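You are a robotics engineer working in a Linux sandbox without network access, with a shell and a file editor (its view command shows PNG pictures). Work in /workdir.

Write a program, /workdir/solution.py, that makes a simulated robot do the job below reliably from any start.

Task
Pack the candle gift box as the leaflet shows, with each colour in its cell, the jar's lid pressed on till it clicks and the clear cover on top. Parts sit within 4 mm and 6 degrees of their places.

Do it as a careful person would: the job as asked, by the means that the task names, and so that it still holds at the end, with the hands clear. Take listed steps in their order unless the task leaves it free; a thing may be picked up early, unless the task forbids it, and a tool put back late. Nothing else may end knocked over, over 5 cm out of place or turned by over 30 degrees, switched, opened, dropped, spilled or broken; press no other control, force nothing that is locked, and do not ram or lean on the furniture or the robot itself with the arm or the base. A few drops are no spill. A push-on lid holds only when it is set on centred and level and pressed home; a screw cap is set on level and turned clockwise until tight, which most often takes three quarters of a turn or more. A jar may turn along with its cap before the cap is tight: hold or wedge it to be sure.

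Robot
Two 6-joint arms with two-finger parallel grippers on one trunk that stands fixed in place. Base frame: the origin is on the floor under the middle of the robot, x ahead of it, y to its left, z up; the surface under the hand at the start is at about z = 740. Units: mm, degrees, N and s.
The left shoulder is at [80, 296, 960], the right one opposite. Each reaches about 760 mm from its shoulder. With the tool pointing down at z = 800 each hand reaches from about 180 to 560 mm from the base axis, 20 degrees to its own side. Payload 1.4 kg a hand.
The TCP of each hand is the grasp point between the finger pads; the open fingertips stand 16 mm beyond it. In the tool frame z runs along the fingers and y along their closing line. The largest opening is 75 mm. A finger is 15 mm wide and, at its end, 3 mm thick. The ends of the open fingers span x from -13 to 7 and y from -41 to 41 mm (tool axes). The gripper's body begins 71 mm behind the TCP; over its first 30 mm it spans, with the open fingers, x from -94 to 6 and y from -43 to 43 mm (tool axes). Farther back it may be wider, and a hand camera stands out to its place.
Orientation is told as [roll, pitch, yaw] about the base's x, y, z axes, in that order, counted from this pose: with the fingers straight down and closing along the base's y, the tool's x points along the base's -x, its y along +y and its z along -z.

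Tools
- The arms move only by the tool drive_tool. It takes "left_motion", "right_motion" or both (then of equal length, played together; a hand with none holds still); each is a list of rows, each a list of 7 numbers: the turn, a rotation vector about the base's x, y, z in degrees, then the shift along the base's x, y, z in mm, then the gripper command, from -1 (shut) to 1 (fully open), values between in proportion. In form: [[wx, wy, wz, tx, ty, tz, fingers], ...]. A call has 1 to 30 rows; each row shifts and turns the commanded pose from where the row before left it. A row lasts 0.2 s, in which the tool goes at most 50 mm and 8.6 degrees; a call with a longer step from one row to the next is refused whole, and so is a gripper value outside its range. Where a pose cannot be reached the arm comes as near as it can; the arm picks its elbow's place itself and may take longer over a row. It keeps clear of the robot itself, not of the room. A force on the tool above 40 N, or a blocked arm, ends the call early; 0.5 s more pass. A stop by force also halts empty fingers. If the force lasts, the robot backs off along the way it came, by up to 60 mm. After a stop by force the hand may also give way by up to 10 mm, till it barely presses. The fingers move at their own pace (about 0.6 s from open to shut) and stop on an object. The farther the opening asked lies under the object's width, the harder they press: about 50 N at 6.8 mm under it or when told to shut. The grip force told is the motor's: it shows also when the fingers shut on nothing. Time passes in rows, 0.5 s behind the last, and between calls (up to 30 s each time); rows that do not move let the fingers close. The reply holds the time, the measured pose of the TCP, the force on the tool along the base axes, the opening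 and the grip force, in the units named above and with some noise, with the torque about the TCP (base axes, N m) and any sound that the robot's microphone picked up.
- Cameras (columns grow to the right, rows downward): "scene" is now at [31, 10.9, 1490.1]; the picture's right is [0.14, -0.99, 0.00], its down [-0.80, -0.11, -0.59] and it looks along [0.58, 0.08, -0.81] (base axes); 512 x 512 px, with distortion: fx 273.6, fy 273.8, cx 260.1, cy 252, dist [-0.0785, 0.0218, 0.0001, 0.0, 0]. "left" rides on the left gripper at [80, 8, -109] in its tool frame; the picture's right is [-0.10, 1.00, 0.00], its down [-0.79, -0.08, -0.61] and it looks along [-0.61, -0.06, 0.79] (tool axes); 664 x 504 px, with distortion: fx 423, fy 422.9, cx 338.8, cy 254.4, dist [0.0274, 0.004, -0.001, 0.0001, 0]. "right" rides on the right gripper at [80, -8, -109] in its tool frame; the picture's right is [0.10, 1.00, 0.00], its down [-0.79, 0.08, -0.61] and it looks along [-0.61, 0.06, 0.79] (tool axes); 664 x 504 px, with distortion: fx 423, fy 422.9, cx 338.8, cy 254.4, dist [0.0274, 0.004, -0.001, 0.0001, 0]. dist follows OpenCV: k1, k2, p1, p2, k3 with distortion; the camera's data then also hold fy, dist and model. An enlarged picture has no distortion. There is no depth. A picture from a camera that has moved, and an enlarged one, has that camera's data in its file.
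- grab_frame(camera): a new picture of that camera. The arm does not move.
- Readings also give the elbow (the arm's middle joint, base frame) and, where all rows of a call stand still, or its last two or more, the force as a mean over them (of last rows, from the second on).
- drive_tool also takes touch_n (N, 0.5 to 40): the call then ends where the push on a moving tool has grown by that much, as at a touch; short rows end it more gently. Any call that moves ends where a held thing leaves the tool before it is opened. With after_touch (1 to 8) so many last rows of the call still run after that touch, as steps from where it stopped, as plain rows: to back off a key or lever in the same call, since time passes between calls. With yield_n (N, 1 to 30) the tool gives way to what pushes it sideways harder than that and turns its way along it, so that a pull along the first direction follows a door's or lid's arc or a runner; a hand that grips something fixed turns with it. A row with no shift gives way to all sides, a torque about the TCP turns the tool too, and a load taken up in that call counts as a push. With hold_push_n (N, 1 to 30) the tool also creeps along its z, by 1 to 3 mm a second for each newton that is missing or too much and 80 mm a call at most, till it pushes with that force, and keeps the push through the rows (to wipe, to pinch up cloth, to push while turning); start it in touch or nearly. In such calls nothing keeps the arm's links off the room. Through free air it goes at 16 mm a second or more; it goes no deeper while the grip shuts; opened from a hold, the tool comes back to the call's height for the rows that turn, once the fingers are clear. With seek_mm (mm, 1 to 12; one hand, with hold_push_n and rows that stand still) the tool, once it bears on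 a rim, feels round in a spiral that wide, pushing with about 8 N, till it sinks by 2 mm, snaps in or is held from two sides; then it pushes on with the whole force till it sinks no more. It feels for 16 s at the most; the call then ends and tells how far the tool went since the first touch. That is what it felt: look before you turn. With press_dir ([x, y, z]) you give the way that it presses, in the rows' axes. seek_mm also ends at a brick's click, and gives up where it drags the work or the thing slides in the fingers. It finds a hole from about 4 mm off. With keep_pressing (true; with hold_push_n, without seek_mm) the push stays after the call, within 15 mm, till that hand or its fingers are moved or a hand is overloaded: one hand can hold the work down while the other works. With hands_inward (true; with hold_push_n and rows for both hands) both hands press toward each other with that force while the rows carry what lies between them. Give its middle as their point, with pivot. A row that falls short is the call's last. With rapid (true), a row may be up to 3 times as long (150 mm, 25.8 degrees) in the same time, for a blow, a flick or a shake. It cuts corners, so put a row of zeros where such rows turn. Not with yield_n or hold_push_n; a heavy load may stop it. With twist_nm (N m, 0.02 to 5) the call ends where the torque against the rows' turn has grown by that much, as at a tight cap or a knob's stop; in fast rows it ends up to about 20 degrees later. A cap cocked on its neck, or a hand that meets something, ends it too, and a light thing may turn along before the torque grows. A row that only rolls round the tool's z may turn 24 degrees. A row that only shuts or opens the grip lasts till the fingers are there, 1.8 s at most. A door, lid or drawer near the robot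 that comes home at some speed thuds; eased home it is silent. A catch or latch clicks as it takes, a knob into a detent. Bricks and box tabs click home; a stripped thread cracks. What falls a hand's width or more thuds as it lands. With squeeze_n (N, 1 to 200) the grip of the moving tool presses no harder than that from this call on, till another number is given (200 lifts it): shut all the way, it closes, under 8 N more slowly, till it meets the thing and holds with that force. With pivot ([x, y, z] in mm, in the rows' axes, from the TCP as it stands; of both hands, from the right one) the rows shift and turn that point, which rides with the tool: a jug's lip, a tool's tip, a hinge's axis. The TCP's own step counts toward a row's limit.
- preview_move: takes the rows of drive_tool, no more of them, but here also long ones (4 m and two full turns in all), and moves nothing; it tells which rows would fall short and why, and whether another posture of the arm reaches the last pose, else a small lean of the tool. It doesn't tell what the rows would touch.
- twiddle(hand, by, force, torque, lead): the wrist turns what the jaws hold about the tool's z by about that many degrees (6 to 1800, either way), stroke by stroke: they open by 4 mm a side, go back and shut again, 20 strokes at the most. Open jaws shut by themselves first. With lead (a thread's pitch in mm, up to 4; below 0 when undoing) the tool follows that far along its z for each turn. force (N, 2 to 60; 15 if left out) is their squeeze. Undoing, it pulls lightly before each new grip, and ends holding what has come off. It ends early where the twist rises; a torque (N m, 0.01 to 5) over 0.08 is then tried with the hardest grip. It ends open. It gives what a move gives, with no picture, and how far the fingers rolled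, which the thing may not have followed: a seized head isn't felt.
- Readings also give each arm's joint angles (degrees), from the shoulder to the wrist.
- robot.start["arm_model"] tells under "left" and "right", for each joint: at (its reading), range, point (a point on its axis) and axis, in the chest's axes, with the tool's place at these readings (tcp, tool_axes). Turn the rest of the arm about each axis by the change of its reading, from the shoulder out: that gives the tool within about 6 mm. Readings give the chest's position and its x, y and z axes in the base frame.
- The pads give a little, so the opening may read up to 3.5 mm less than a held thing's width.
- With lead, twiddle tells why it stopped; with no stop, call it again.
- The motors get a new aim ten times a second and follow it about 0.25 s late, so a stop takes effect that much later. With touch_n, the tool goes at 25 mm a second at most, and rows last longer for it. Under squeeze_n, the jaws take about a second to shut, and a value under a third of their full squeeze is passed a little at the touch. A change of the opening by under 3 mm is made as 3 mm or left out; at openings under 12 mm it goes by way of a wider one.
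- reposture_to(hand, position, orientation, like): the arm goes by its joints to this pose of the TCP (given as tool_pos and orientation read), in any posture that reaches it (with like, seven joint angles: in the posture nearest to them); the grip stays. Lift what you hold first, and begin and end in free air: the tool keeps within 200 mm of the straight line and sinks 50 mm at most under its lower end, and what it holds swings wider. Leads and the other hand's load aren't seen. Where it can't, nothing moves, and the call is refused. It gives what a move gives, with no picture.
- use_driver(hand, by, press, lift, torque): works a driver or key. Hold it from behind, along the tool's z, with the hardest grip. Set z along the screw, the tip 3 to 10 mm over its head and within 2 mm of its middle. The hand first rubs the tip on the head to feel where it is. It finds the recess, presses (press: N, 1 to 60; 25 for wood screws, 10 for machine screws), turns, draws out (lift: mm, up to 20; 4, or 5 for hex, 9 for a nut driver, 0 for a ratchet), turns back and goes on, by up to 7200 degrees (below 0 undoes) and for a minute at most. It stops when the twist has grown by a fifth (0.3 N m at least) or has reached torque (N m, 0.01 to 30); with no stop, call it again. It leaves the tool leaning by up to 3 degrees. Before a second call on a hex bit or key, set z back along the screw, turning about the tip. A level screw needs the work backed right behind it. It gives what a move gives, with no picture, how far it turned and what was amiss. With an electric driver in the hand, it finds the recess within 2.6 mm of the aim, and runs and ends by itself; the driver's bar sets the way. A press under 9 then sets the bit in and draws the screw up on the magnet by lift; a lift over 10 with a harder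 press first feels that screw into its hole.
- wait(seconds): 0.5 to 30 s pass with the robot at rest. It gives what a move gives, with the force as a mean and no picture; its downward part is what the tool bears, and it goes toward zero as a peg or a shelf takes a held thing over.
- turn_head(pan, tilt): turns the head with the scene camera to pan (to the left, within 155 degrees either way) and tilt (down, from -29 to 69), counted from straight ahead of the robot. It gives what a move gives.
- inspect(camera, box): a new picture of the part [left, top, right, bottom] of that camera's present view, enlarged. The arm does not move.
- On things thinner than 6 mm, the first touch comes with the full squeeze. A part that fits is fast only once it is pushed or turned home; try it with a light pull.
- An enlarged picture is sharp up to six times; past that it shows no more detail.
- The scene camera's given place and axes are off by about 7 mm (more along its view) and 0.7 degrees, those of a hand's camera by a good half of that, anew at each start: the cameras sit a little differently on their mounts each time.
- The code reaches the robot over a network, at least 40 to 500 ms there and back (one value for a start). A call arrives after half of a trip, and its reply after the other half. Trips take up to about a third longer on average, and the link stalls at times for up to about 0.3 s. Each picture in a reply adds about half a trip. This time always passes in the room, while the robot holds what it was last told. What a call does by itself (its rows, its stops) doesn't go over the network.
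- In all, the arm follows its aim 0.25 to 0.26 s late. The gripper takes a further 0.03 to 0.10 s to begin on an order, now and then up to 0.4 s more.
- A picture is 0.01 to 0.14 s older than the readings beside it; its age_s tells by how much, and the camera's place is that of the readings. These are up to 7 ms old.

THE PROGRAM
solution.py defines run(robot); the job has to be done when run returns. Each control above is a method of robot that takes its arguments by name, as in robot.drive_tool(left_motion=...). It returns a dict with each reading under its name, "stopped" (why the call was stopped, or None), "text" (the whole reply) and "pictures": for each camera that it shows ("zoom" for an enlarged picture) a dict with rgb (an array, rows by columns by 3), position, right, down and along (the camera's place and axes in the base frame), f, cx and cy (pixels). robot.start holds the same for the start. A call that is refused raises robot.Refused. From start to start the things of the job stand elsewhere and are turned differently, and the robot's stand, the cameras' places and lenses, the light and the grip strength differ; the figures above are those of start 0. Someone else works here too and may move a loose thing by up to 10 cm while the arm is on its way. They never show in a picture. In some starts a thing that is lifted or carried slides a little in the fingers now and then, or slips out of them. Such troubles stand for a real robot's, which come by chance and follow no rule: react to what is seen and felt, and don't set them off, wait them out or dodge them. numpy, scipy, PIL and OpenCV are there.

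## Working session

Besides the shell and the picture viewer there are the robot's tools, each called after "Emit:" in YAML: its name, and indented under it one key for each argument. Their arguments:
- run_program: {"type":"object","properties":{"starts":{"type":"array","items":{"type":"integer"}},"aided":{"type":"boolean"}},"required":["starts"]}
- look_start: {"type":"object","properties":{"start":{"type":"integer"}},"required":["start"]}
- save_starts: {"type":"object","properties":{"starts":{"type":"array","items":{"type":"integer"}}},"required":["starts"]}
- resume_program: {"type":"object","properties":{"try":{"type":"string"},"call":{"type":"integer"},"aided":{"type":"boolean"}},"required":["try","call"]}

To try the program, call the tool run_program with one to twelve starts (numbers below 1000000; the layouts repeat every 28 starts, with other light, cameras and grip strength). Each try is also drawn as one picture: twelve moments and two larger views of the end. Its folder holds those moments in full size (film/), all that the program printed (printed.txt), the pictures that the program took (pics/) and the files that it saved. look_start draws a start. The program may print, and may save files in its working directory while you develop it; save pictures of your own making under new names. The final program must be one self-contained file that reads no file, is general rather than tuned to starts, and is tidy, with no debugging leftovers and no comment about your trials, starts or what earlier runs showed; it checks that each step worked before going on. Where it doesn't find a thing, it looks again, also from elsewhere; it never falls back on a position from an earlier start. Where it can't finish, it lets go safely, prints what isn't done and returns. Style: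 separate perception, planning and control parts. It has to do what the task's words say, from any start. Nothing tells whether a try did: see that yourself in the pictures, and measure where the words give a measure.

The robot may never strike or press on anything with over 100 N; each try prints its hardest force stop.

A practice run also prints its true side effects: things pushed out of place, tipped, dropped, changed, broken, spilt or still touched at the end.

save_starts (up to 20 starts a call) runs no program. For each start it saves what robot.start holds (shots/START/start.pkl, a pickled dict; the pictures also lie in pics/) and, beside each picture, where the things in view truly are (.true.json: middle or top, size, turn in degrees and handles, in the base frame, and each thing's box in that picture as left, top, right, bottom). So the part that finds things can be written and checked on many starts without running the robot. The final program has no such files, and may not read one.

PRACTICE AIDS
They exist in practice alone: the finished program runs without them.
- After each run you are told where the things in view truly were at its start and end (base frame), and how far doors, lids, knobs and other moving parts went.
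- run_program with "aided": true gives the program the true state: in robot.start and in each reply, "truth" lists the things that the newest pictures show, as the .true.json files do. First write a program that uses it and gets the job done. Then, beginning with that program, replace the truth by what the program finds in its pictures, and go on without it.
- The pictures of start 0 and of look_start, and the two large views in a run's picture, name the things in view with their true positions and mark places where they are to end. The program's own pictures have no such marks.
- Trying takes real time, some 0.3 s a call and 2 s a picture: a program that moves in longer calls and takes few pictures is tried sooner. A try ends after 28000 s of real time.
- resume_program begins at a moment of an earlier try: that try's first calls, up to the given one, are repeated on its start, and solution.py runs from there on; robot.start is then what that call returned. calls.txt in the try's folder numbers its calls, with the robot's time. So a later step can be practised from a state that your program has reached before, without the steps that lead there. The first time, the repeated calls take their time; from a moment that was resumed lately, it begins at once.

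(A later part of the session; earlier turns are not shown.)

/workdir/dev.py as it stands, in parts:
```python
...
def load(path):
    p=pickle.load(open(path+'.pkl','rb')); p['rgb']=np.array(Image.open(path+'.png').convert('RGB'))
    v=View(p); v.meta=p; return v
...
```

View /tmp/m.png

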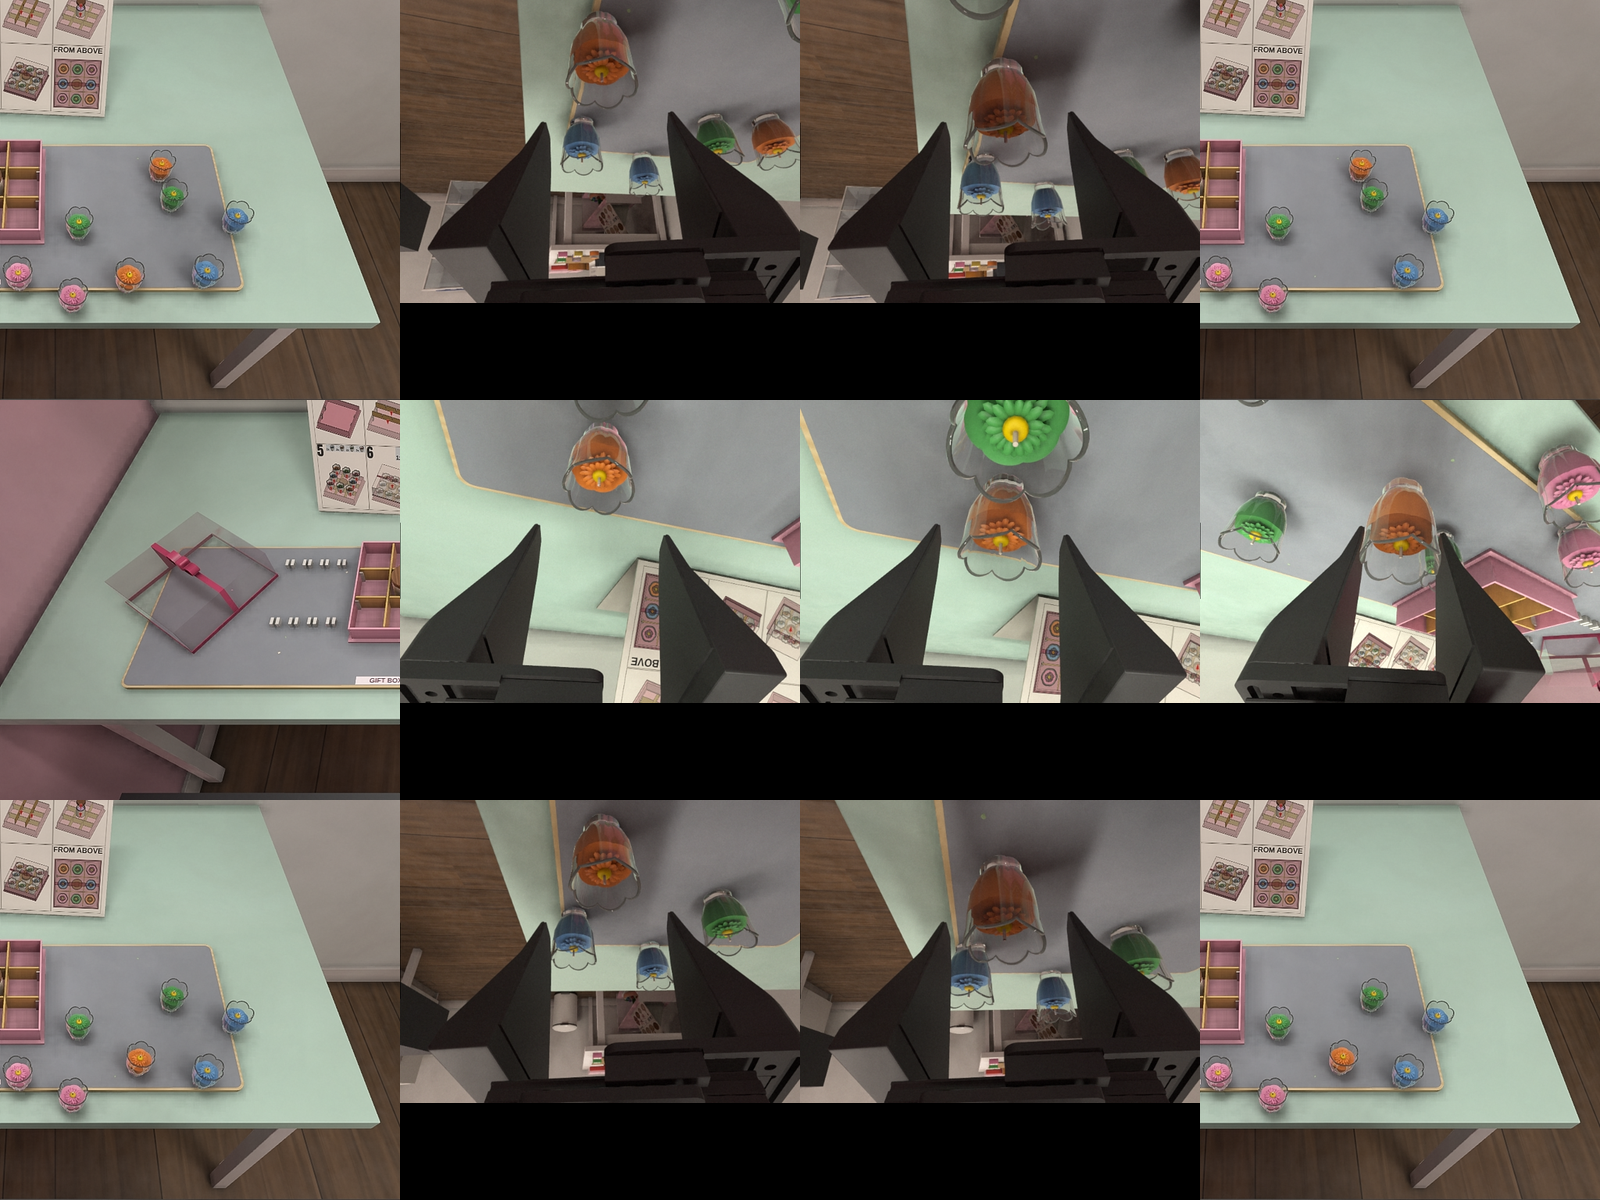

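```bash
cd /workdir; cmp solution.py /tmp/final_037.py && echo same; wc -l solution.py src/*.py; ls runs | tail -15; ls runs/037_start90 runs/037_start90/film; cat runs/037_start90/printed.txt
```

```text
same
  2665 solution.py
   124 src/close.py
     3 src/coveronly.py
   230 src/ctl.py
    42 src/devlog.py
    15 src/giveup.py
   174 src/job.py
   178 src/kin.py
   262 src/models.py
    28 src/p2.py
    24 src/p3.py
    27 src/p4.py
    79 src/p5.py
   106 src/p6.py
   114 src/p7.py
    16 src/p8.py
    21 src/p9.py
   364 src/plan.py
    37 src/probelib.py
   490 src/scene.py
    87 src/steps.py
   131 src/track.py
   275 src/vis.py
   390 src/work.py
  5882 total
036_start4
036_start8
036_start9
037_start100
037_start104
037_start131
037_start87
037_start90
037_start92
037_start93
037_start94
037_start95
037_start97
037_start98
037_start99
runs/037_start90:
calls.txt
film
film.png
pics
printed.txt
solution.py

runs/037_start90/film:
00_0s.png
01_45s.png
02_99s.png
03_163s.png
04_264s.png
05_414s.png
06_634s.png
07_788s.png
08_977s.png
09_1214s.png
10_1497s.png
11_1764s.png
Stopped: the part for the next place cannot be found or reached.
Not in place: orange tulip, cover
```

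```bash
cd /workdir; ls runs/037_start90/pics | grep -v json | tail -80 | tr '\n' ' '; sed -n 255,310p runs/037_start90/calls.txt | cut -c1-220
```

```text
868_zoom.png 869_zoom.png 870_zoom.png 871_zoom.png 874_left.png 876_left.png 878_left.png 882_right.png 884_right.png 886_right.png 888_zoom.png 889_zoom.png 890_zoom.png 891_zoom.png 892_zoom.png 893_zoom.png 894_zoom.png 895_zoom.png 896_zoom.png 897_zoom.png 900_left.png 902_left.png 904_left.png 908_right.png 910_right.png 913_right.png 915_zoom.png 916_zoom.png 917_zoom.png 918_zoom.png 919_zoom.png 920_zoom.png 921_zoom.png 922_zoom.png 923_zoom.png 924_zoom.png 927_left.png 929_left.png 931_left.png 935_right.png 937_right.png 939_right.png 941_zoom.png 942_zoom.png 943_zoom.png 944_zoom.png 945_zoom.png 946_zoom.png 947_zoom.png 948_zoom.png 949_zoom.png 950_zoom.png 953_left.png 955_left.png 957_left.png 961_right.png 964_right.png 966_right.png 968_zoom.png 969_zoom.png 970_zoom.png 971_zoom.png 972_zoom.png 973_zoom.png 974_zoom.png 975_zoom.png 976_zoom.png 977_zoom.png 980_left.png 982_left.png 984_left.png 988_right.png 990_right.png 992_right.png 994_zoom.png 995_zoom.png 996_zoom.png 997_zoom.png 998_zoom.png 999_zoom.png 255 481.4 s inspect
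256 483.5 s drive_tool
257 490.2 s drive_tool
258 491.2 s drive_tool
259 491.4 s grab_frame
260 493.4 s drive_tool
261 494.5 s drive_tool
262 496.9 s drive_tool
263 497.1 s grab_frame
264 500.4 s drive_tool
265 503.0 s drive_tool
266 504.0 s reposture_to
267 510.8 s drive_tool
268 511.0 s inspect
269 511.4 s inspect
270 511.7 s inspect
271 516.2 s drive_tool
272 521.8 s drive_tool
273 522.0 s grab_frame
274 524.6 s drive_tool
275 525.7 s drive_tool
276 528.1 s drive_tool
277 528.3 s grab_frame
278 529.7 s drive_tool
279 530.8 s drive_tool
280 532.0 s drive_tool
281 534.9 s drive_tool
282 537.7 s drive_tool
283 541.7 s drive_tool
284 541.9 s grab_frame
285 545.0 s drive_tool
286 547.4 s drive_tool
287 548.9 s drive_tool
288 551.2 s drive_tool
289 556.5 s drive_tool
290 556.8 s inspect
291 557.1 s inspect
292 557.5 s inspect
293 561.7 s drive_tool
294 568.4 s drive_tool
295 569.4 s drive_tool
296 569.6 s grab_frame
297 571.6 s drive_tool
298 573.9 s drive_tool
299 574.2 s grab_frame
300 577.5 s drive_tool
301 580.1 s drive_tool
302 582.4 s drive_tool
303 583.4 s reposture_to
304 589.9 s drive_tool
305 590.2 s inspect
306 590.5 s inspect
307 590.9 s inspect
308 595.4 s drive_tool
309 602.1 s drive_tool
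310 603.1 s drive_tool
```

View /workdir/runs/037_start90/film.png

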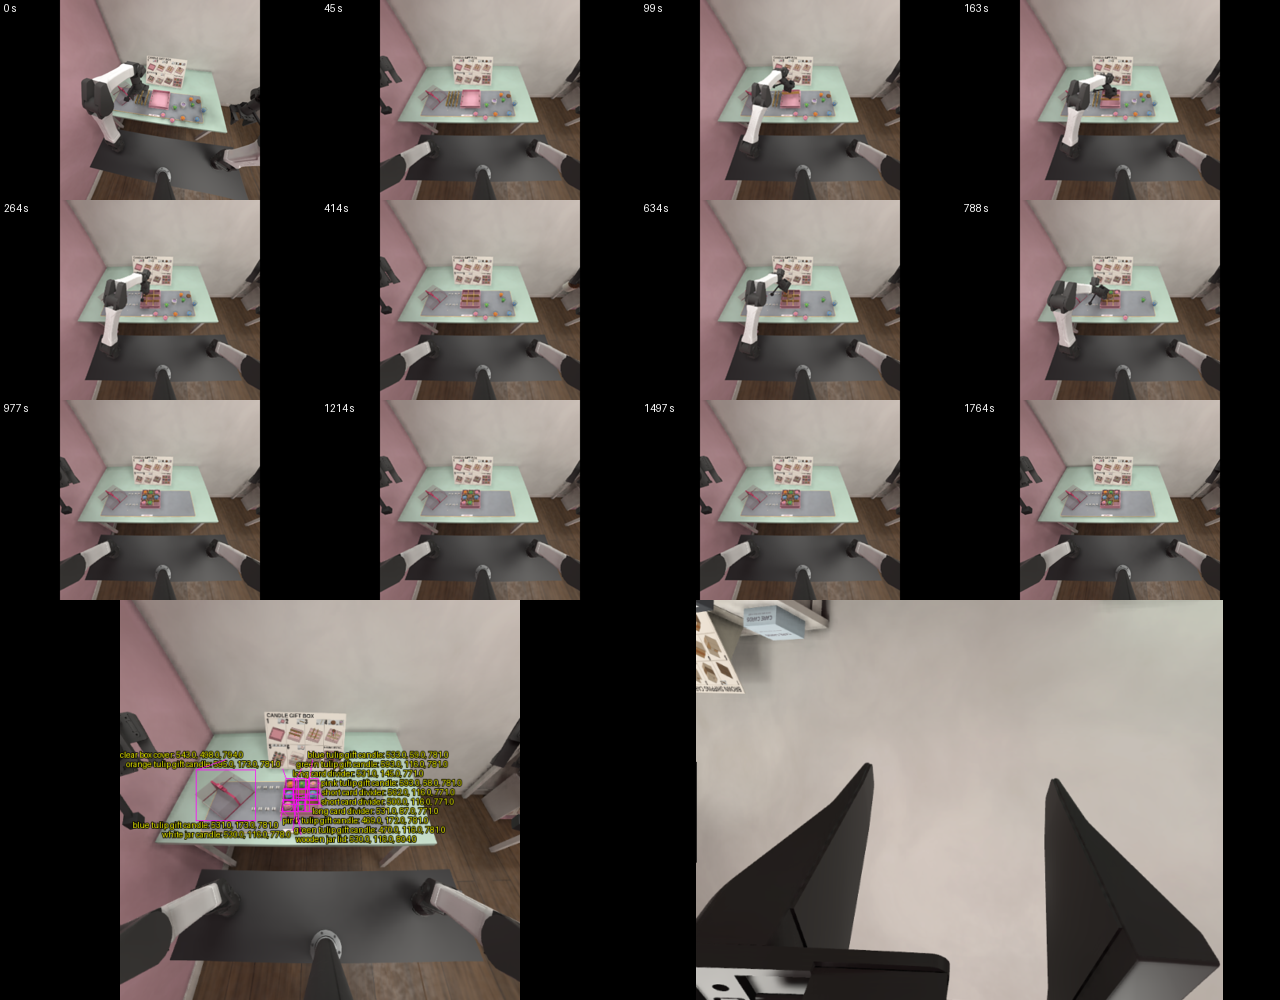

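```bash
cd /workdir; cat src/job.py
```

```text
from work import *
from steps import *

# ---------------------------------------------------------------- the job

HEAD_POSES = [(0, 55), (0, 49), (10, 58), (-10, 58)]
# How many moves in a row may pass without a further place being filled.
PATIENCE = 16


class Job:
    """Surveys the table, makes one move, and surveys it again, till every place is filled."""

    def __init__(self, robot):
        self.robot, self.scene = robot, Scene(robot)
        self.arms = {hand: Worker(robot, hand, self.scene) for hand in HANDS}
        self.trackers = {hand: arm.tracker for hand, arm in self.arms.items()}
        self.setbacks = (Trouble, NotFound, robot.Refused)
        DEV.arms, DEV.scene = self.arms, self.scene  # DEV

    def look_round(self, wider=False):
        for arm in self.arms.values():
            arm.park()
        DEV.tag = "survey"  # DEV
        self.scene.survey(wider)
        DEV.report()  # DEV

    def look_closer(self):
        """Searches for missing parts from above, with the hands' cameras."""
        DEV.tag = "closer"  # DEV
        self.scene.views = [view for arm in self.arms.values() for view in arm.overlook()]
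        self.scene.search()
        DEV.report()  # DEV

    def find_furniture(self):
        for pan, tilt in HEAD_POSES:
            self.robot.turn_head(pan=pan, tilt=tilt)
            try:
                self.scene.anchor()
                self.scene.find_leaflet()
                return self.scene.read_leaflet()
            except NotFound:
                if (pan, tilt) == HEAD_POSES[-1]:
                    raise

    def prepare(self):
        for arm in self.arms.values():
            arm.reset_aim()
            arm.park()
        self.find_furniture()
        self.look_round()

    def carry(self, leg, goal):
        """Carries out a leg; plans it anew if the part, seen from close by, lies otherwise than thought."""
        arm, part = self.arms[leg.hand], leg.part
        for _ in range(3):
            log("LEG %.0f" % arm.reply["clock"], part.name, leg.hand, "cost %.0f" % leg.cost, part.middle, "->", leg.drop[:3, 3], leg.pick[:3, 2])
            DEV.tag = part.kind + "_pick"  # DEV
            grasp = inv(part.pose) @ leg.pick
            if arm.approach(leg):
                break
            leg = arm.planner(part).towards(goal)
            if leg is None:
                raise Trouble("there is no grasp on the %s" % part.name)
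        else:
            raise Trouble("the %s cannot be measured" % part.name)
        arm.pick(part, grasp, leg.drop)
        DEV.tag = part.kind + "_place"  # DEV
        if arm.load.askew:
            arm.measure_load(False)
            self.put_down(arm)
        else:
            arm.place()

    def try_leg(self, leg, goal):
        """Carries out a leg; if it fails, notes its grasp, so that another is preferred next time."""
        try:
            self.carry(leg, goal)
        except self.setbacks:
            leg.part.failed_legs.append(leg)
            raise

    def put_down(self, arm, at_goal=True):
        """Sets down what a hand still holds: at its goal if that may yet work, else on a free spot."""
        load, planner = arm.load, Planner(self.scene, self.trackers, arm.load.part)
        load.attempts += 1
        DEV.tag = load.part.kind + "_again"  # DEV
        spots = [spot for spot in planner.spots() if all(norm((spot - at)[:3, 3]) > 40 for at in load.failed_at)]
        choices = [[arm.goal]] * (at_goal and load.attempts < 3) + [spots, [load.origin]]
        if tilt_of(load.origin) > 45:
            choices.append(planner.lying_spots(load.origin))
        for places in choices:
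            place = planner.put_down(arm.hand, load.held, places)
            if place is not None:
                arm.aim_at(place)
                return arm.place()
        if load.part.kind in CARDS and at_goal:
            load.attempts = 1
            arm.level_card()
            return arm.place()
        raise Trouble("there is no place for the %s" % load.part.name)

    def advance(self):
        """Makes the next move."""
        for arm in self.arms.values():
            if not arm.calibrated:
                DEV.tag = "cal"  # DEV
                arm.calibrate()
            if arm.load:
                return self.put_down(arm)
        leg = box_pull(self.scene, self.trackers)
        if leg:
            DEV.tag = "pull"  # DEV
            return self.try_leg(leg, leg.drop) if leg.part in self.scene.parts else self.arms[leg.hand].drag_box(leg)
        for look_again in (lambda: None, lambda: self.look_round(True), self.look_closer):
            look_again()
            if not self.places_left():
                return None
            leg, place = next_leg(self.scene, self.trackers)
            if leg:
                return self.try_leg(leg, place.pose)
        raise Trouble("the part for the next place cannot be found or reached")

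    def attempt(self, action, *arguments):
        """Does the action, and gives the setback that it met, if any."""
        try:
            action(*arguments)
        except self.setbacks as setback:
            log("TROUBLE", setback)
            return setback
        return None

    def places_left(self):
        return [place for _, unfilled in unfinished_steps(self.scene) for place in unfilled]

    def work(self):
        """Packs the box, or raises the setback at which it gives up."""
        self.prepare()
        fewest, in_vain, setback = math.inf, 0, None
        while self.places_left() or any(arm.load for arm in self.arms.values()):
            left = len(self.places_left())
            fewest, in_vain = min(fewest, left), 0 if left < fewest else in_vain + 1
            if in_vain > PATIENCE:
                raise setback or Trouble("the parts do not stay in their places")
            setback = self.attempt(self.advance)
            for arm in self.arms.values() if setback else ():
                self.attempt(arm.back_off)
            if self.attempt(self.look_round):
                self.look_round()

    def clear_hands(self):
        """Sets down whatever is still held and takes both hands away."""
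        for arm in self.arms.values():
            self.attempt(arm.back_off)
            if arm.load and self.attempt(self.put_down, arm, False):
                self.attempt(arm.back_off)
            if arm.load:
                self.attempt(arm.give_up_load)
            self.attempt(arm.park)


def run(robot):
    """Does the job, leaves the hands clear and tells what, if anything, is not done."""
    job = Job(robot)
    setback = job.attempt(job.work)
    job.clear_hands()
    if setback is None:
        print("The gift box is packed.")
    elif job.scene.scheme is None:
        print("Nothing is packed: %s." % setback)
    else:
        print("Stopped: %s." % setback)
        print("Not in place:", ", ".join(Part(kind, at, colour).name for kind, colour, at in job.places_left()))
    DEV.finish()  # DEV
```

```bash
cd /workdir; cat src/work.py
```

```text
from ctl import *

# ---------------------------------------------------------------- control: picking and placing

# The height at which a part is lined up over its place, and how closely (degrees and mm, about and along x, y, z).
LINE_UP = {"short": (46, (0.8, 0.8, 0.35, 0.6, 0.6, 2)), "long": (52, (0.8, 0.8, 0.35, 0.6, 0.6, 2)),
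           "jar": (6, (1.5, 1.5, 9, 0.7, 0.7, 2.5)), "closed jar": (6, (1.5, 1.5, 9, 0.7, 0.7, 2.5)),
           "lid": (14, (1.0, 1.0, 9, 0.5, 0.5, 2)),
           "tulip": (6, (1.8, 1.8, 3, 0.7, 0.7, 2.5)), "cover": (42, (1.2, 1.2, 0.5, 0.7, 0.7, 3))}
# The same for a divider just over the guides or slots that take it.
MOUTH = {"short": (29, (1.2, 1.2, 0.4, 0.7, 1.8, 3)), "long": (20, (1.2, 1.2, 0.4, 1.8, 0.5, 3))}
# The tilt and the height at which one end of a divider dips into the box.
DIP = {"short": (4, 35), "long": (8, 42)}
ROUGHLY = (2.5, 2.5, 2.5, 1.8, 1.8, 4)
LIGHT_PUSH, LOOSE_SQUEEZE, LID_FORCES = 3.0, 4, (9, 13, 17, 22, 27)


class Worker(Arm):
    """An arm that fetches parts and sets them down, checking each stage."""

    def __init__(self, robot, hand, scene):
        super().__init__(robot, hand)
        self.scene, self.calibrated = scene, False

    def planner(self, part):
        return Planner(self.scene, {self.hand: self.tracker}, part)

    def travel(self, q, obstacles=None):
        skin = apply(self.load.held, skin_of(self.load.part)) if self.load else ()
        hull = hand_hull(self.opening, skin)
        path, lack = route(self.tracker, self.q, q, hull, obstacles or obstacles_in(self.scene))
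        log("   travel", self.hand, "lack %.1f" % lack, len(path))
        if lack > 24 and obstacles is None:
            raise Trouble("the %s hand has no free way" % self.hand)
        self.follow(path)

    def travel_to(self, tool):
        q, room = self.tracker.solve(tool)
        if room < -6:
            raise Trouble("the %s hand cannot reach its aim" % self.hand)
        self.travel(np.clip(q, JOINT_LOW + 1, JOINT_HIGH - 1))

    def park(self):
        if np.abs(self.q - PARK).max() > 6:
            unknown = [Block(np.eye(4), (0, -900, 700), (1200, 900, 850))]
            self.travel(PARK, obstacles_in(self.scene) if self.scene.leaflet is not None else unknown)

    def rise(self, height):
        """Straight up, as far as the arm reaches."""
        tool = self.tool  # DEV
        self.follow([raised(self.tracker, self.q, z) for z in np.linspace(0, height, 7)[1:]], 14.0, False)
        log("   rise", gap(self.tool, tool))

    def calibrate(self):
        """Learns where the hand and its camera truly are, from several looks at the box."""
        side, mounted, learnt = SIDE[self.hand], False, 0
        self.grip(FULL_OPENING, 200)
        for yaw, lean, offset in ((-40, 20, (-110, 80, 150)), (-75, 30, (-60, 110, 130)), (0, 25, (-110, 50, 130)),
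                                  (-30, 30, (-140, 110, 160)), (-50, 10, (-80, 80, 170)), (-15, 15, (-120, 30, 160))):
            tool = pose(tool_rot(yaw * side, lean), self.scene.box[:3, 3] + np.multiply(offset, (1, side, 1)))
            self.travel_to(within_reach(self.tracker, tool))
            view = take_picture(self.robot, self.hand)
            mounted = mounted or self.tracker.learn_mount(view, self.opening)
            self.tracker.block_hand(view, self.opening)
            learnt += self.tracker.learn_pose(view, self.q, landmarks(self.scene))
            log("   mounted", mounted, self.tracker.x[:15])
            if mounted and learnt >= 3:
                self.calibrated = True
                return self.park()
        raise Trouble("the %s hand cannot make out where it is" % self.hand)

    def overlook(self):
        """Pictures of this hand's side of the table from above."""
        views = []
        self.grip(FULL_OPENING, 200)
        for x, y, yaw in ((310, 110, -25), (340, 290, 0), (310, 440, 25)):
            self.travel_to(pose(tool_rot(yaw * SIDE[self.hand], 2), (x, y * SIDE[self.hand], BOARD_Z + 195)))
            views.append(self.look())
        self.park()
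        return views

    def sight(self, part, doubt=1.0):
        view = self.look()
        if self.scene.in_box(part.middle, 170 if part.kind in CARDS else 10):
            self.tracker.learn_pose(view, self.q, landmarks(self.scene))
        return sight_part(self.scene, part, view, doubt)

    def approach(self, leg):
        """Hovers over the part and measures it; tells whether it lies much as the plan took it."""
        part, grip = leg.part, GRIPS[leg.part.kind]
        others = obstacles_in(self.scene, part)

        def room_at(opening):
            return min(clearance(leg.pick, finger_hull(opening), others)[0], (opening - grip.width) / 2)

        self.grip(max(np.linspace(grip.approach, grip.release, 5), key=room_at), 200)
        before, hover = part.pose, shifted(leg.pick, UP * grip.hover)
        lookout = vantage(self.tracker, part, hover)
        self.travel_to(lookout)
        if self.sight(part) < SEEN:
            raise Trouble("the hand does not see the %s where it was" % part.name)
        if lookout is not hover:
            self.travel_to(hover)
        change, tipped = gap(part.pose, before), norm((part.pose - before)[:3, 2])
        return norm(change[3:]) < 9 and abs(change[2]) < 10 and tipped < (0.15 if tilt_of(before) > 4 else 0.06)

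    def pick(self, part, grasp, goal):
        """Goes down round the part, looks again, grips and lifts it; checks that it is held."""
        grip = GRIPS[part.kind]
        closely = (0.8, 0.8, 0.6, 1, 0.8, 1.5) if part.kind in CARDS else (2, 2, 2.5, 1.2, 1.2, 1.3)
        above = shifted(part.pose @ grasp, UP * (grip.depth + 8 if tilt_of(part.pose) < 10 else grip.hover - 6))
        self.go(above)
        self.settle(above, ROUGHLY)
        self.go(part.pose @ grasp, 8.0)
        if self.sight(part, 0.5) < SEEN / 2:
            raise Trouble("the %s is not between the fingers" % part.name)
        self.settle(part.pose @ grasp, closely)
        self.grip(0, grip.squeeze, 7)
        log("   gripped", self.opening, gap(part.pose @ grasp, self.tool))
        self.load = Load(part, inv(self.tool) @ part.pose)
        self.aim_at(goal)
        self.lag.take_on(grip.mass)
        self.scene.lift(part)
        if not self.holds():
            self.let_go(part.pose)
            raise Trouble("the %s was not caught" % part.name)
        self.rise(grip.hover + 4)
        self.check_hold()

    def holds(self):
        """Whether the fingers' opening fits the load; a bow that is taken askew is wider."""
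        kind = self.load.part.kind
        play = min(7.0, 0.6 * GRIPS[kind].width)
        return -play < self.opening - GRIPS[kind].width < (45 if kind == "cover" else play)

    def check_hold(self):
        if self.load and not self.holds():
            raise Trouble("the %s slipped out" % self.unload().name)

    def unload(self):
        part, self.load, self.scene.lifted = self.load.part, None, None
        self.lag.take_on(-GRIPS[part.kind].mass)
        return part

    def let_go(self, place):
        """Opens the fingers no wider than needed and lifts them clear of the part."""
        grip = GRIPS[self.load.part.kind]
        self.grip(grip.release + 2 * max(0.0, self.opening - grip.width - 1), 200, 3)
        self.scene.set_down(self.unload(), place)
        self.rise(grip.depth + (22 if tilt_of(place) < 10 else 36))

    def look_from_head(self):
        """A picture of the box past the arm and its load, in which the box is measured again."""
        view = self.scene.look(apply(self.scene.box, UP * 30), 56 if self.load.part.kind == "cover" else 48)
        self.tracker.block_arm(view, self.q, self.opening)
        if not self.scene.follow_box(self.load.blocking(view, self.tool), False):
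            raise Trouble("the box is not where it was")
        return view

    def measure_load(self, in_box):
        """Measures how the part sits in the fingers and, over the box, where the box and the hand are."""
        self.check_hold()
        load, close, far = self.load, self.look(), None
        around = load.blocking(close, self.tool)
        if in_box and load.part.kind not in ROUND:
            far = self.look_from_head()
        if in_box and not self.tracker.learn_pose(around, self.q, landmarks(self.scene, load.part)) and far is None:
            self.look_from_head()
            self.tracker.learn_pose(around, self.q, landmarks(self.scene, load.part))
        if not load.measure(self.scene, self.tracker, self.q, close, far) and in_box:
            raise Trouble("the %s cannot be made out in the hand" % load.part.name)
        if in_box and load.part.kind == "lid":
            jar = self.scene.first("jar")
            if jar is None or sight_part(self.scene, jar, around, 0.5) < SEEN:
                raise Trouble("the jar is not where it was")
            self.aim_at(shifted(self.goal, (jar.middle - self.goal[:3, 3]) * (1, 1, 0)))

    def aim_at(self, place):
        """Notes where the load is to go; a place in the box moves with the box."""
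        boxed = self.scene.in_box(place[:3, 3])
        self.load.goal = boxed, inv(self.scene.box) @ place if boxed else place

    @property
    def goal(self):
        boxed, place = self.load.goal
        return self.scene.box @ place if boxed else place

    def tool_for(self, height, offset=np.eye(4)):
        return shifted(self.goal @ offset, UP * height) @ inv(self.load.seat)

    def line_up(self, height, tolerance, offset=np.eye(4), free=True):
        """Brings the part to that height over its place; tells how far it had been off, in mm."""
        target, at = self.tool_for(height, offset), self.load.seat[:3, 3]
        off = self.miss(target, at)
        self.settle(target, tolerance, at, 13 if free else 3, free)
        return norm(off[3:5]) + norm(off[:3])

    def push(self, target, way, enough, most):
        """Takes the tool to the target, aiming up to `most` beyond it if it lags; tells how far it stays short."""
        beyond = 0.0
        for _ in range(3):
            self.go(shifted(target, way * beyond), 5.0, False)
            short = self.miss(target, self.load.seat[:3, 3])[3:] @ way
            log("   push", way, "%.1f" % beyond, self.miss(target, self.load.seat[:3, 3]), self.force)
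            further = min(beyond + short, most)
            if not enough < short < 15 or further < beyond + 1:
                break
            beyond = further
        return short

    def lower(self, height, offset=np.eye(4)):
        """Takes the part down to that height over its place, with a light push at most; tells whether it got there."""
        log("   lower", height)
        return self.push(self.tool_for(height, offset), -UP, 3, LIGHT_PUSH * self.lag.give(self.q)) < 5.5

    def height(self):
        return self.load.part.height_over(self.goal, self.tool @ self.load.seat)

    def bring_over(self, offset=np.eye(4)):
        """Brings the load close over its place, and measures and lines it up there."""
        height, tolerance = LINE_UP[self.load.part.kind]
        for _ in range(2):
            self.go(self.tool_for(height, offset), 8.0)
            if self.miss(self.tool_for(height, offset), self.load.seat[:3, 3])[5] > -15:
                break
        else:
            raise Trouble("something is in the way of the %s" % self.load.part.name)
        self.line_up(height, ROUGHLY, offset)
        for _ in range(3):
            self.measure_load(True)
            if self.line_up(height, tolerance, offset) < 4.5:
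                break

    def place(self):
        """Carries the load to its goal and sets it down there."""
        kind, boxed = self.load.part.kind, self.load.goal[0]
        self.travel_to(self.tool_for(GRIPS[kind].hover))
        self.measure_load(boxed)
        if kind in CARDS and (self.load.doubtful or self.load.attempts):
            self.show_broadside()
            self.travel_to(self.tool_for(GRIPS[kind].hover))
        if not self.planner(self.load.part).allows(self.load.held, self.goal):
            raise Trouble("the %s has shifted in the fingers" % self.load.part.name)
        if not (self.stand_on_board if not boxed else self.slot_in if kind in CARDS else self.set_in)():
            self.load.failed_at.append(self.goal)
            raise Trouble("the %s does not go into its place" % self.load.part.name)
        self.check_hold()
        self.let_go(self.goal)

    def show_broadside(self):
        """Turns a divider's face to the head camera, which shows best how it has slid in the fingers."""
        stages = [self.scene.box @ pose(axis_rot(2, yaw), (x, 0, 70)) for yaw in (90, 70, 110) for x in (-30, -60)]
        stage = self.planner(self.load.part).put_down(self.hand, self.load.held, stages)
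        if stage is not None:
            self.travel_to(stage @ inv(self.load.seat))
            self.measure_load(True)

    def level_card(self):
        """Turns a divider back in the fingers by pressing its edge down where it was taken from."""
        load, hover = self.load, GRIPS[self.load.part.kind].hover
        tool = load.origin @ inv(load.grasped)
        droop = load.origin[2, 3] - apply(tool @ load.held, load.part.corners())[:, 2].min()
        over = shifted(tool, UP * max(hover, droop + 25))
        self.travel_to(over)
        self.settle(over, (1, 1, 0.5, 2, 0.8, 3))
        load.held = load.seat = load.grasped
        self.go(shifted(tool, UP * max(0, droop - 8)), 5.0, False)
        self.grip(0, LOOSE_SQUEEZE, 7)
        log("   loose", self.opening, self.reply[self.hand + "_gripper_force"])
        self.push(tool, -UP, 2, LIGHT_PUSH * self.lag.give(self.q))
        self.grip(0, GRIPS[load.part.kind].squeeze, 7)
        log("   tight", self.opening, self.reply[self.hand + "_gripper_force"])
        self.rise(hover + 4)

    def stand_on_board(self):
        """Stands a round part or the cover on the board, or a divider in its rack; tells whether it got there."""
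        if self.load.part.kind in CARDS:
            self.go(self.tool_for(19), 8.0)
            self.measure_load(True)
            self.line_up(19, (1, 1, 0.5, 2, 0.7, 3))
            return self.lower(-1) or self.height() < 8
        if self.load.askew:
            self.line_up(GRIPS["cover"].hover, ROUGHLY)
        self.go(self.tool_for(9), 8.0)
        self.line_up(9, (1.5, 1.5, 4, 3, 3, 3))
        self.push(self.tool_for(-2), -UP, 3, 6)
        return self.height() < 16

    def set_in(self):
        """Lowers a candle into its cell, the lid onto the jar or the cover onto the box; tells whether it got there."""
        kind = self.load.part.kind
        self.line_up(GRIPS[kind].hover, ROUGHLY)
        self.bring_over()
        if kind == "lid":
            return self.press_on()
        return all(self.lower(height) for height in (26, 12, -1)) if kind == "cover" else self.touch_down()

    def touch_down(self):
        """Lowers a candle to the box's floor and slides it to the middle of its cell."""
        landed = self.lower(0)
        if landed:
            self.line_up(0.5, (2, 2, 9, 1.0, 1.0, 3), free=False)
        return landed

    def press_on(self):
        """Presses the lid till it clicks, and centres the jar by its lid if the press has shifted it."""
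        self.lower(7.5)
        self.line_up(7.5, (1.3, 1.3, 9, 0.6, 0.6, 3), free=False)
        self.sounds = ""
        if self.push(self.tool_for(1), -UP, 3, 6) < 4:
            self.press(LID_FORCES)
        if not self.clicked:
            return False
        centre = pose(self.goal[:3, :3], apply(self.scene.box, UP * BOX_FLOOR))
        self.load = Load(self.scene.close_jar(), self.load.held @ pose(None, -UP * LID_SEAT))
        self.lag.take_on(GRIPS["jar"].mass)
        self.aim_at(centre)
        self.measure_load(True)
        log("   closed", self.miss(self.tool_for(0), self.load.seat[:3, 3]))
        if norm(self.miss(self.tool_for(0), self.load.seat[:3, 3])[3:5]) > 3:
            self.bring_over()
        return self.touch_down()

    def slot_in(self):
        """Dips one end of a divider into the box, slides it up to its wall, and lets the other end follow."""
        def stage(end, tilt, shift):
            return pose(axis_rot(1, end * tilt), (end * shift, 0, 0))

        def joint_room_for(end):
            return min(self.tracker.solve(self.tool_for(z, stage(end, tilt, -3)))[1] for z in (dip, dip + 11))

        tilt, dip = DIP[self.load.part.kind]
        end = max((1, -1), key=joint_room_for)
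        self.bring_over(stage(end, tilt, -3))
        self.lower(dip, stage(end, tilt, -3))
        self.line_up(dip, (1.5, 1.5, 0.8, 1.6, 1.6, 3), stage(end, tilt, -3), False)
        self.push(self.tool_for(dip - 1, stage(end, tilt, 2)), end * self.goal[:3, 0], 1.5, 4)
        mouth, tolerance = MOUTH[self.load.part.kind]
        if not self.lower(mouth - 1, stage(end, 0, 1.5)) and self.height() > mouth + 6:
            return False
        for _ in range(3):
            self.measure_load(True)
            log("   ends", end, self.height())
            if self.height() > CARD_HEIGHT + 0.5:
                return False
            self.line_up(min(mouth, self.height()), tolerance, free=False)
            if self.lower(mouth - 12):
                self.lower(-1.5)
                return self.height() < 5.5
        return False

    def drag_box(self, leg):
        """Takes the box by a wall and slides it along the board."""
        grip, shift = GRIPS[leg.part.kind], (leg.drop - leg.part.pose)[:3, 3]
        self.grip(grip.approach, 200)
        self.travel_to(shifted(leg.pick, UP * grip.hover))
        if not self.tracker.learn_pose(self.look(), self.q, landmarks(self.scene)):
            raise Trouble("the box is not where it was")
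        for height in (grip.depth + 8, 0):
            self.go(shifted(leg.pick, UP * height), 8.0)
            self.settle(shifted(leg.pick, UP * height), ROUGHLY)
        self.grip(0, grip.squeeze, 7)
        self.go(shifted(self.tool, shift - UP), 6.0, False)
        self.grip(grip.approach, 200, 3)
        self.scene.move_box(shifted(self.scene.box, shift))
        self.rise(grip.hover)

    def back_off(self):
        """Lifts the hand clear after a trouble."""
        if not self.load and self.opening < 10:
            self.grip(GRIPS["long"].release, 200)
        if self.tool[2, 3] < BOARD_Z + 100:
            self.rise(BOARD_Z + 115 - self.tool[2, 3])
        self.check_hold()

    def give_up_load(self):
        """Brings the load down, upright if it can, at a free spot or where it came from, and opens the fingers."""
        load = self.load
        hull = hand_hull(self.opening, apply(load.held, skin_of(load.part)))
        obstacles, heights = obstacles_in(self.scene), np.arange(180, 0, -3.0)
        upright = list(axis_rot(2, np.arange(0, 360, 30)) @ load.held[:3, :3].T)
        spots = self.planner(load.part).spots() + [load.origin]
        for rot, spot in itertools.product(upright + [tool_rot(0, 15), tool_rot(0, 45)], spots):
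            way = np.array([pose(rot, spot[:3, 3] + UP * height) for height in heights])
            if self.tracker.solve(way)[1].max() > 0:
                free = way[np.logical_and.accumulate(clearance(way, hull, obstacles) > 0)]
                if len(free) > 5 and self.tracker.solve(free[[-6, -1]])[1].min() > 0:
                    self.travel_to(free[-6])
                    self.push(shifted(free[-1], -3 * UP), -UP, 3, 6)
                    return self.let_go(self.tool @ load.held)
```

```bash
cd /workdir; ls runs/037_start90/pics | grep -v json | awk -F_ '$1>=285 && $1<=345' | tr '\n' ' '; cat mont.py; python3 - <<'E'
import json,glob
for f in sorted(glob.glob('/workdir/runs/037_start90/pics/3[0-2]*.json')):
    d=json.load(open(f)); print(f[-16:], {k:d[k] for k in d if k in('position','along','f','clock','age_s')})
E
```

```text
286_right.png 294_zoom.png 295_zoom.png 296_zoom.png 301_left.png 305_left.png 311_zoom.png 312_zoom.png 313_zoom.png 316_right.png 320_right.png 328_right.png 334_zoom.png 335_zoom.png 336_zoom.png 341_left.png 344_left.png import sys
from PIL import Image
def mont(files,out,cols=2,size=None):
    ims=[Image.open(f).convert('RGB') if isinstance(f,str) else f for f in files]
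    if size: ims=[i.resize((size,int(i.height*size/i.width)),Image.LANCZOS) for i in ims]
    w=max(i.width for i in ims);h=max(i.height for i in ims)
    rows=(len(ims)+cols-1)//cols
    W=Image.new('RGB',(w*cols,h*rows))
    for k,i in enumerate(ims): W.paste(i,((k%cols)*w,(k//cols)*h))
    W.save(out)
if __name__=='__main__':
    mont(sys.argv[4:],sys.argv[1],int(sys.argv[2]),int(sys.argv[3]) or None)
cs/301_left.json {'position': [314.4, 3.0, 913.8], 'along': [0.258, -0.8693, -0.4216], 'f': 423.0, 'age_s': 0.028}
cs/305_left.json {'position': [313.0, 0.2, 869.4], 'along': [0.2657, -0.8654, -0.4247], 'f': 423.0, 'age_s': 0.038}
cs/311_zoom.json {'position': [30.9, 0.1, 1488.9], 'along': [0.5741, 0.0006, -0.8188], 'f': 923.7, 'age_s': 0.031}
cs/312_zoom.json {'position': [30.9, 0.1, 1488.9], 'along': [0.5741, 0.0006, -0.8188], 'f': 634.9, 'age_s': 0.056}
cs/313_zoom.json {'position': [30.9, 0.1, 1488.9], 'along': [0.5741, 0.0006, -0.8188], 'f': 615.5, 'age_s': 0.041}
s/316_right.json {'position': [458.2, -207.5, 929.4], 'along': [0.817, 0.1854, -0.5461], 'f': 423.0, 'age_s': 0.042}
s/320_right.json {'position': [455.3, -212.7, 882.4], 'along': [0.8089, 0.2019, -0.5522], 'f': 423.0, 'age_s': 0.048}
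s/328_right.json {'position': [288.5, -190.6, 927.1], 'along': [0.691, 0.4589, -0.5585], 'f': 423.0, 'age_s': 0.035}
```

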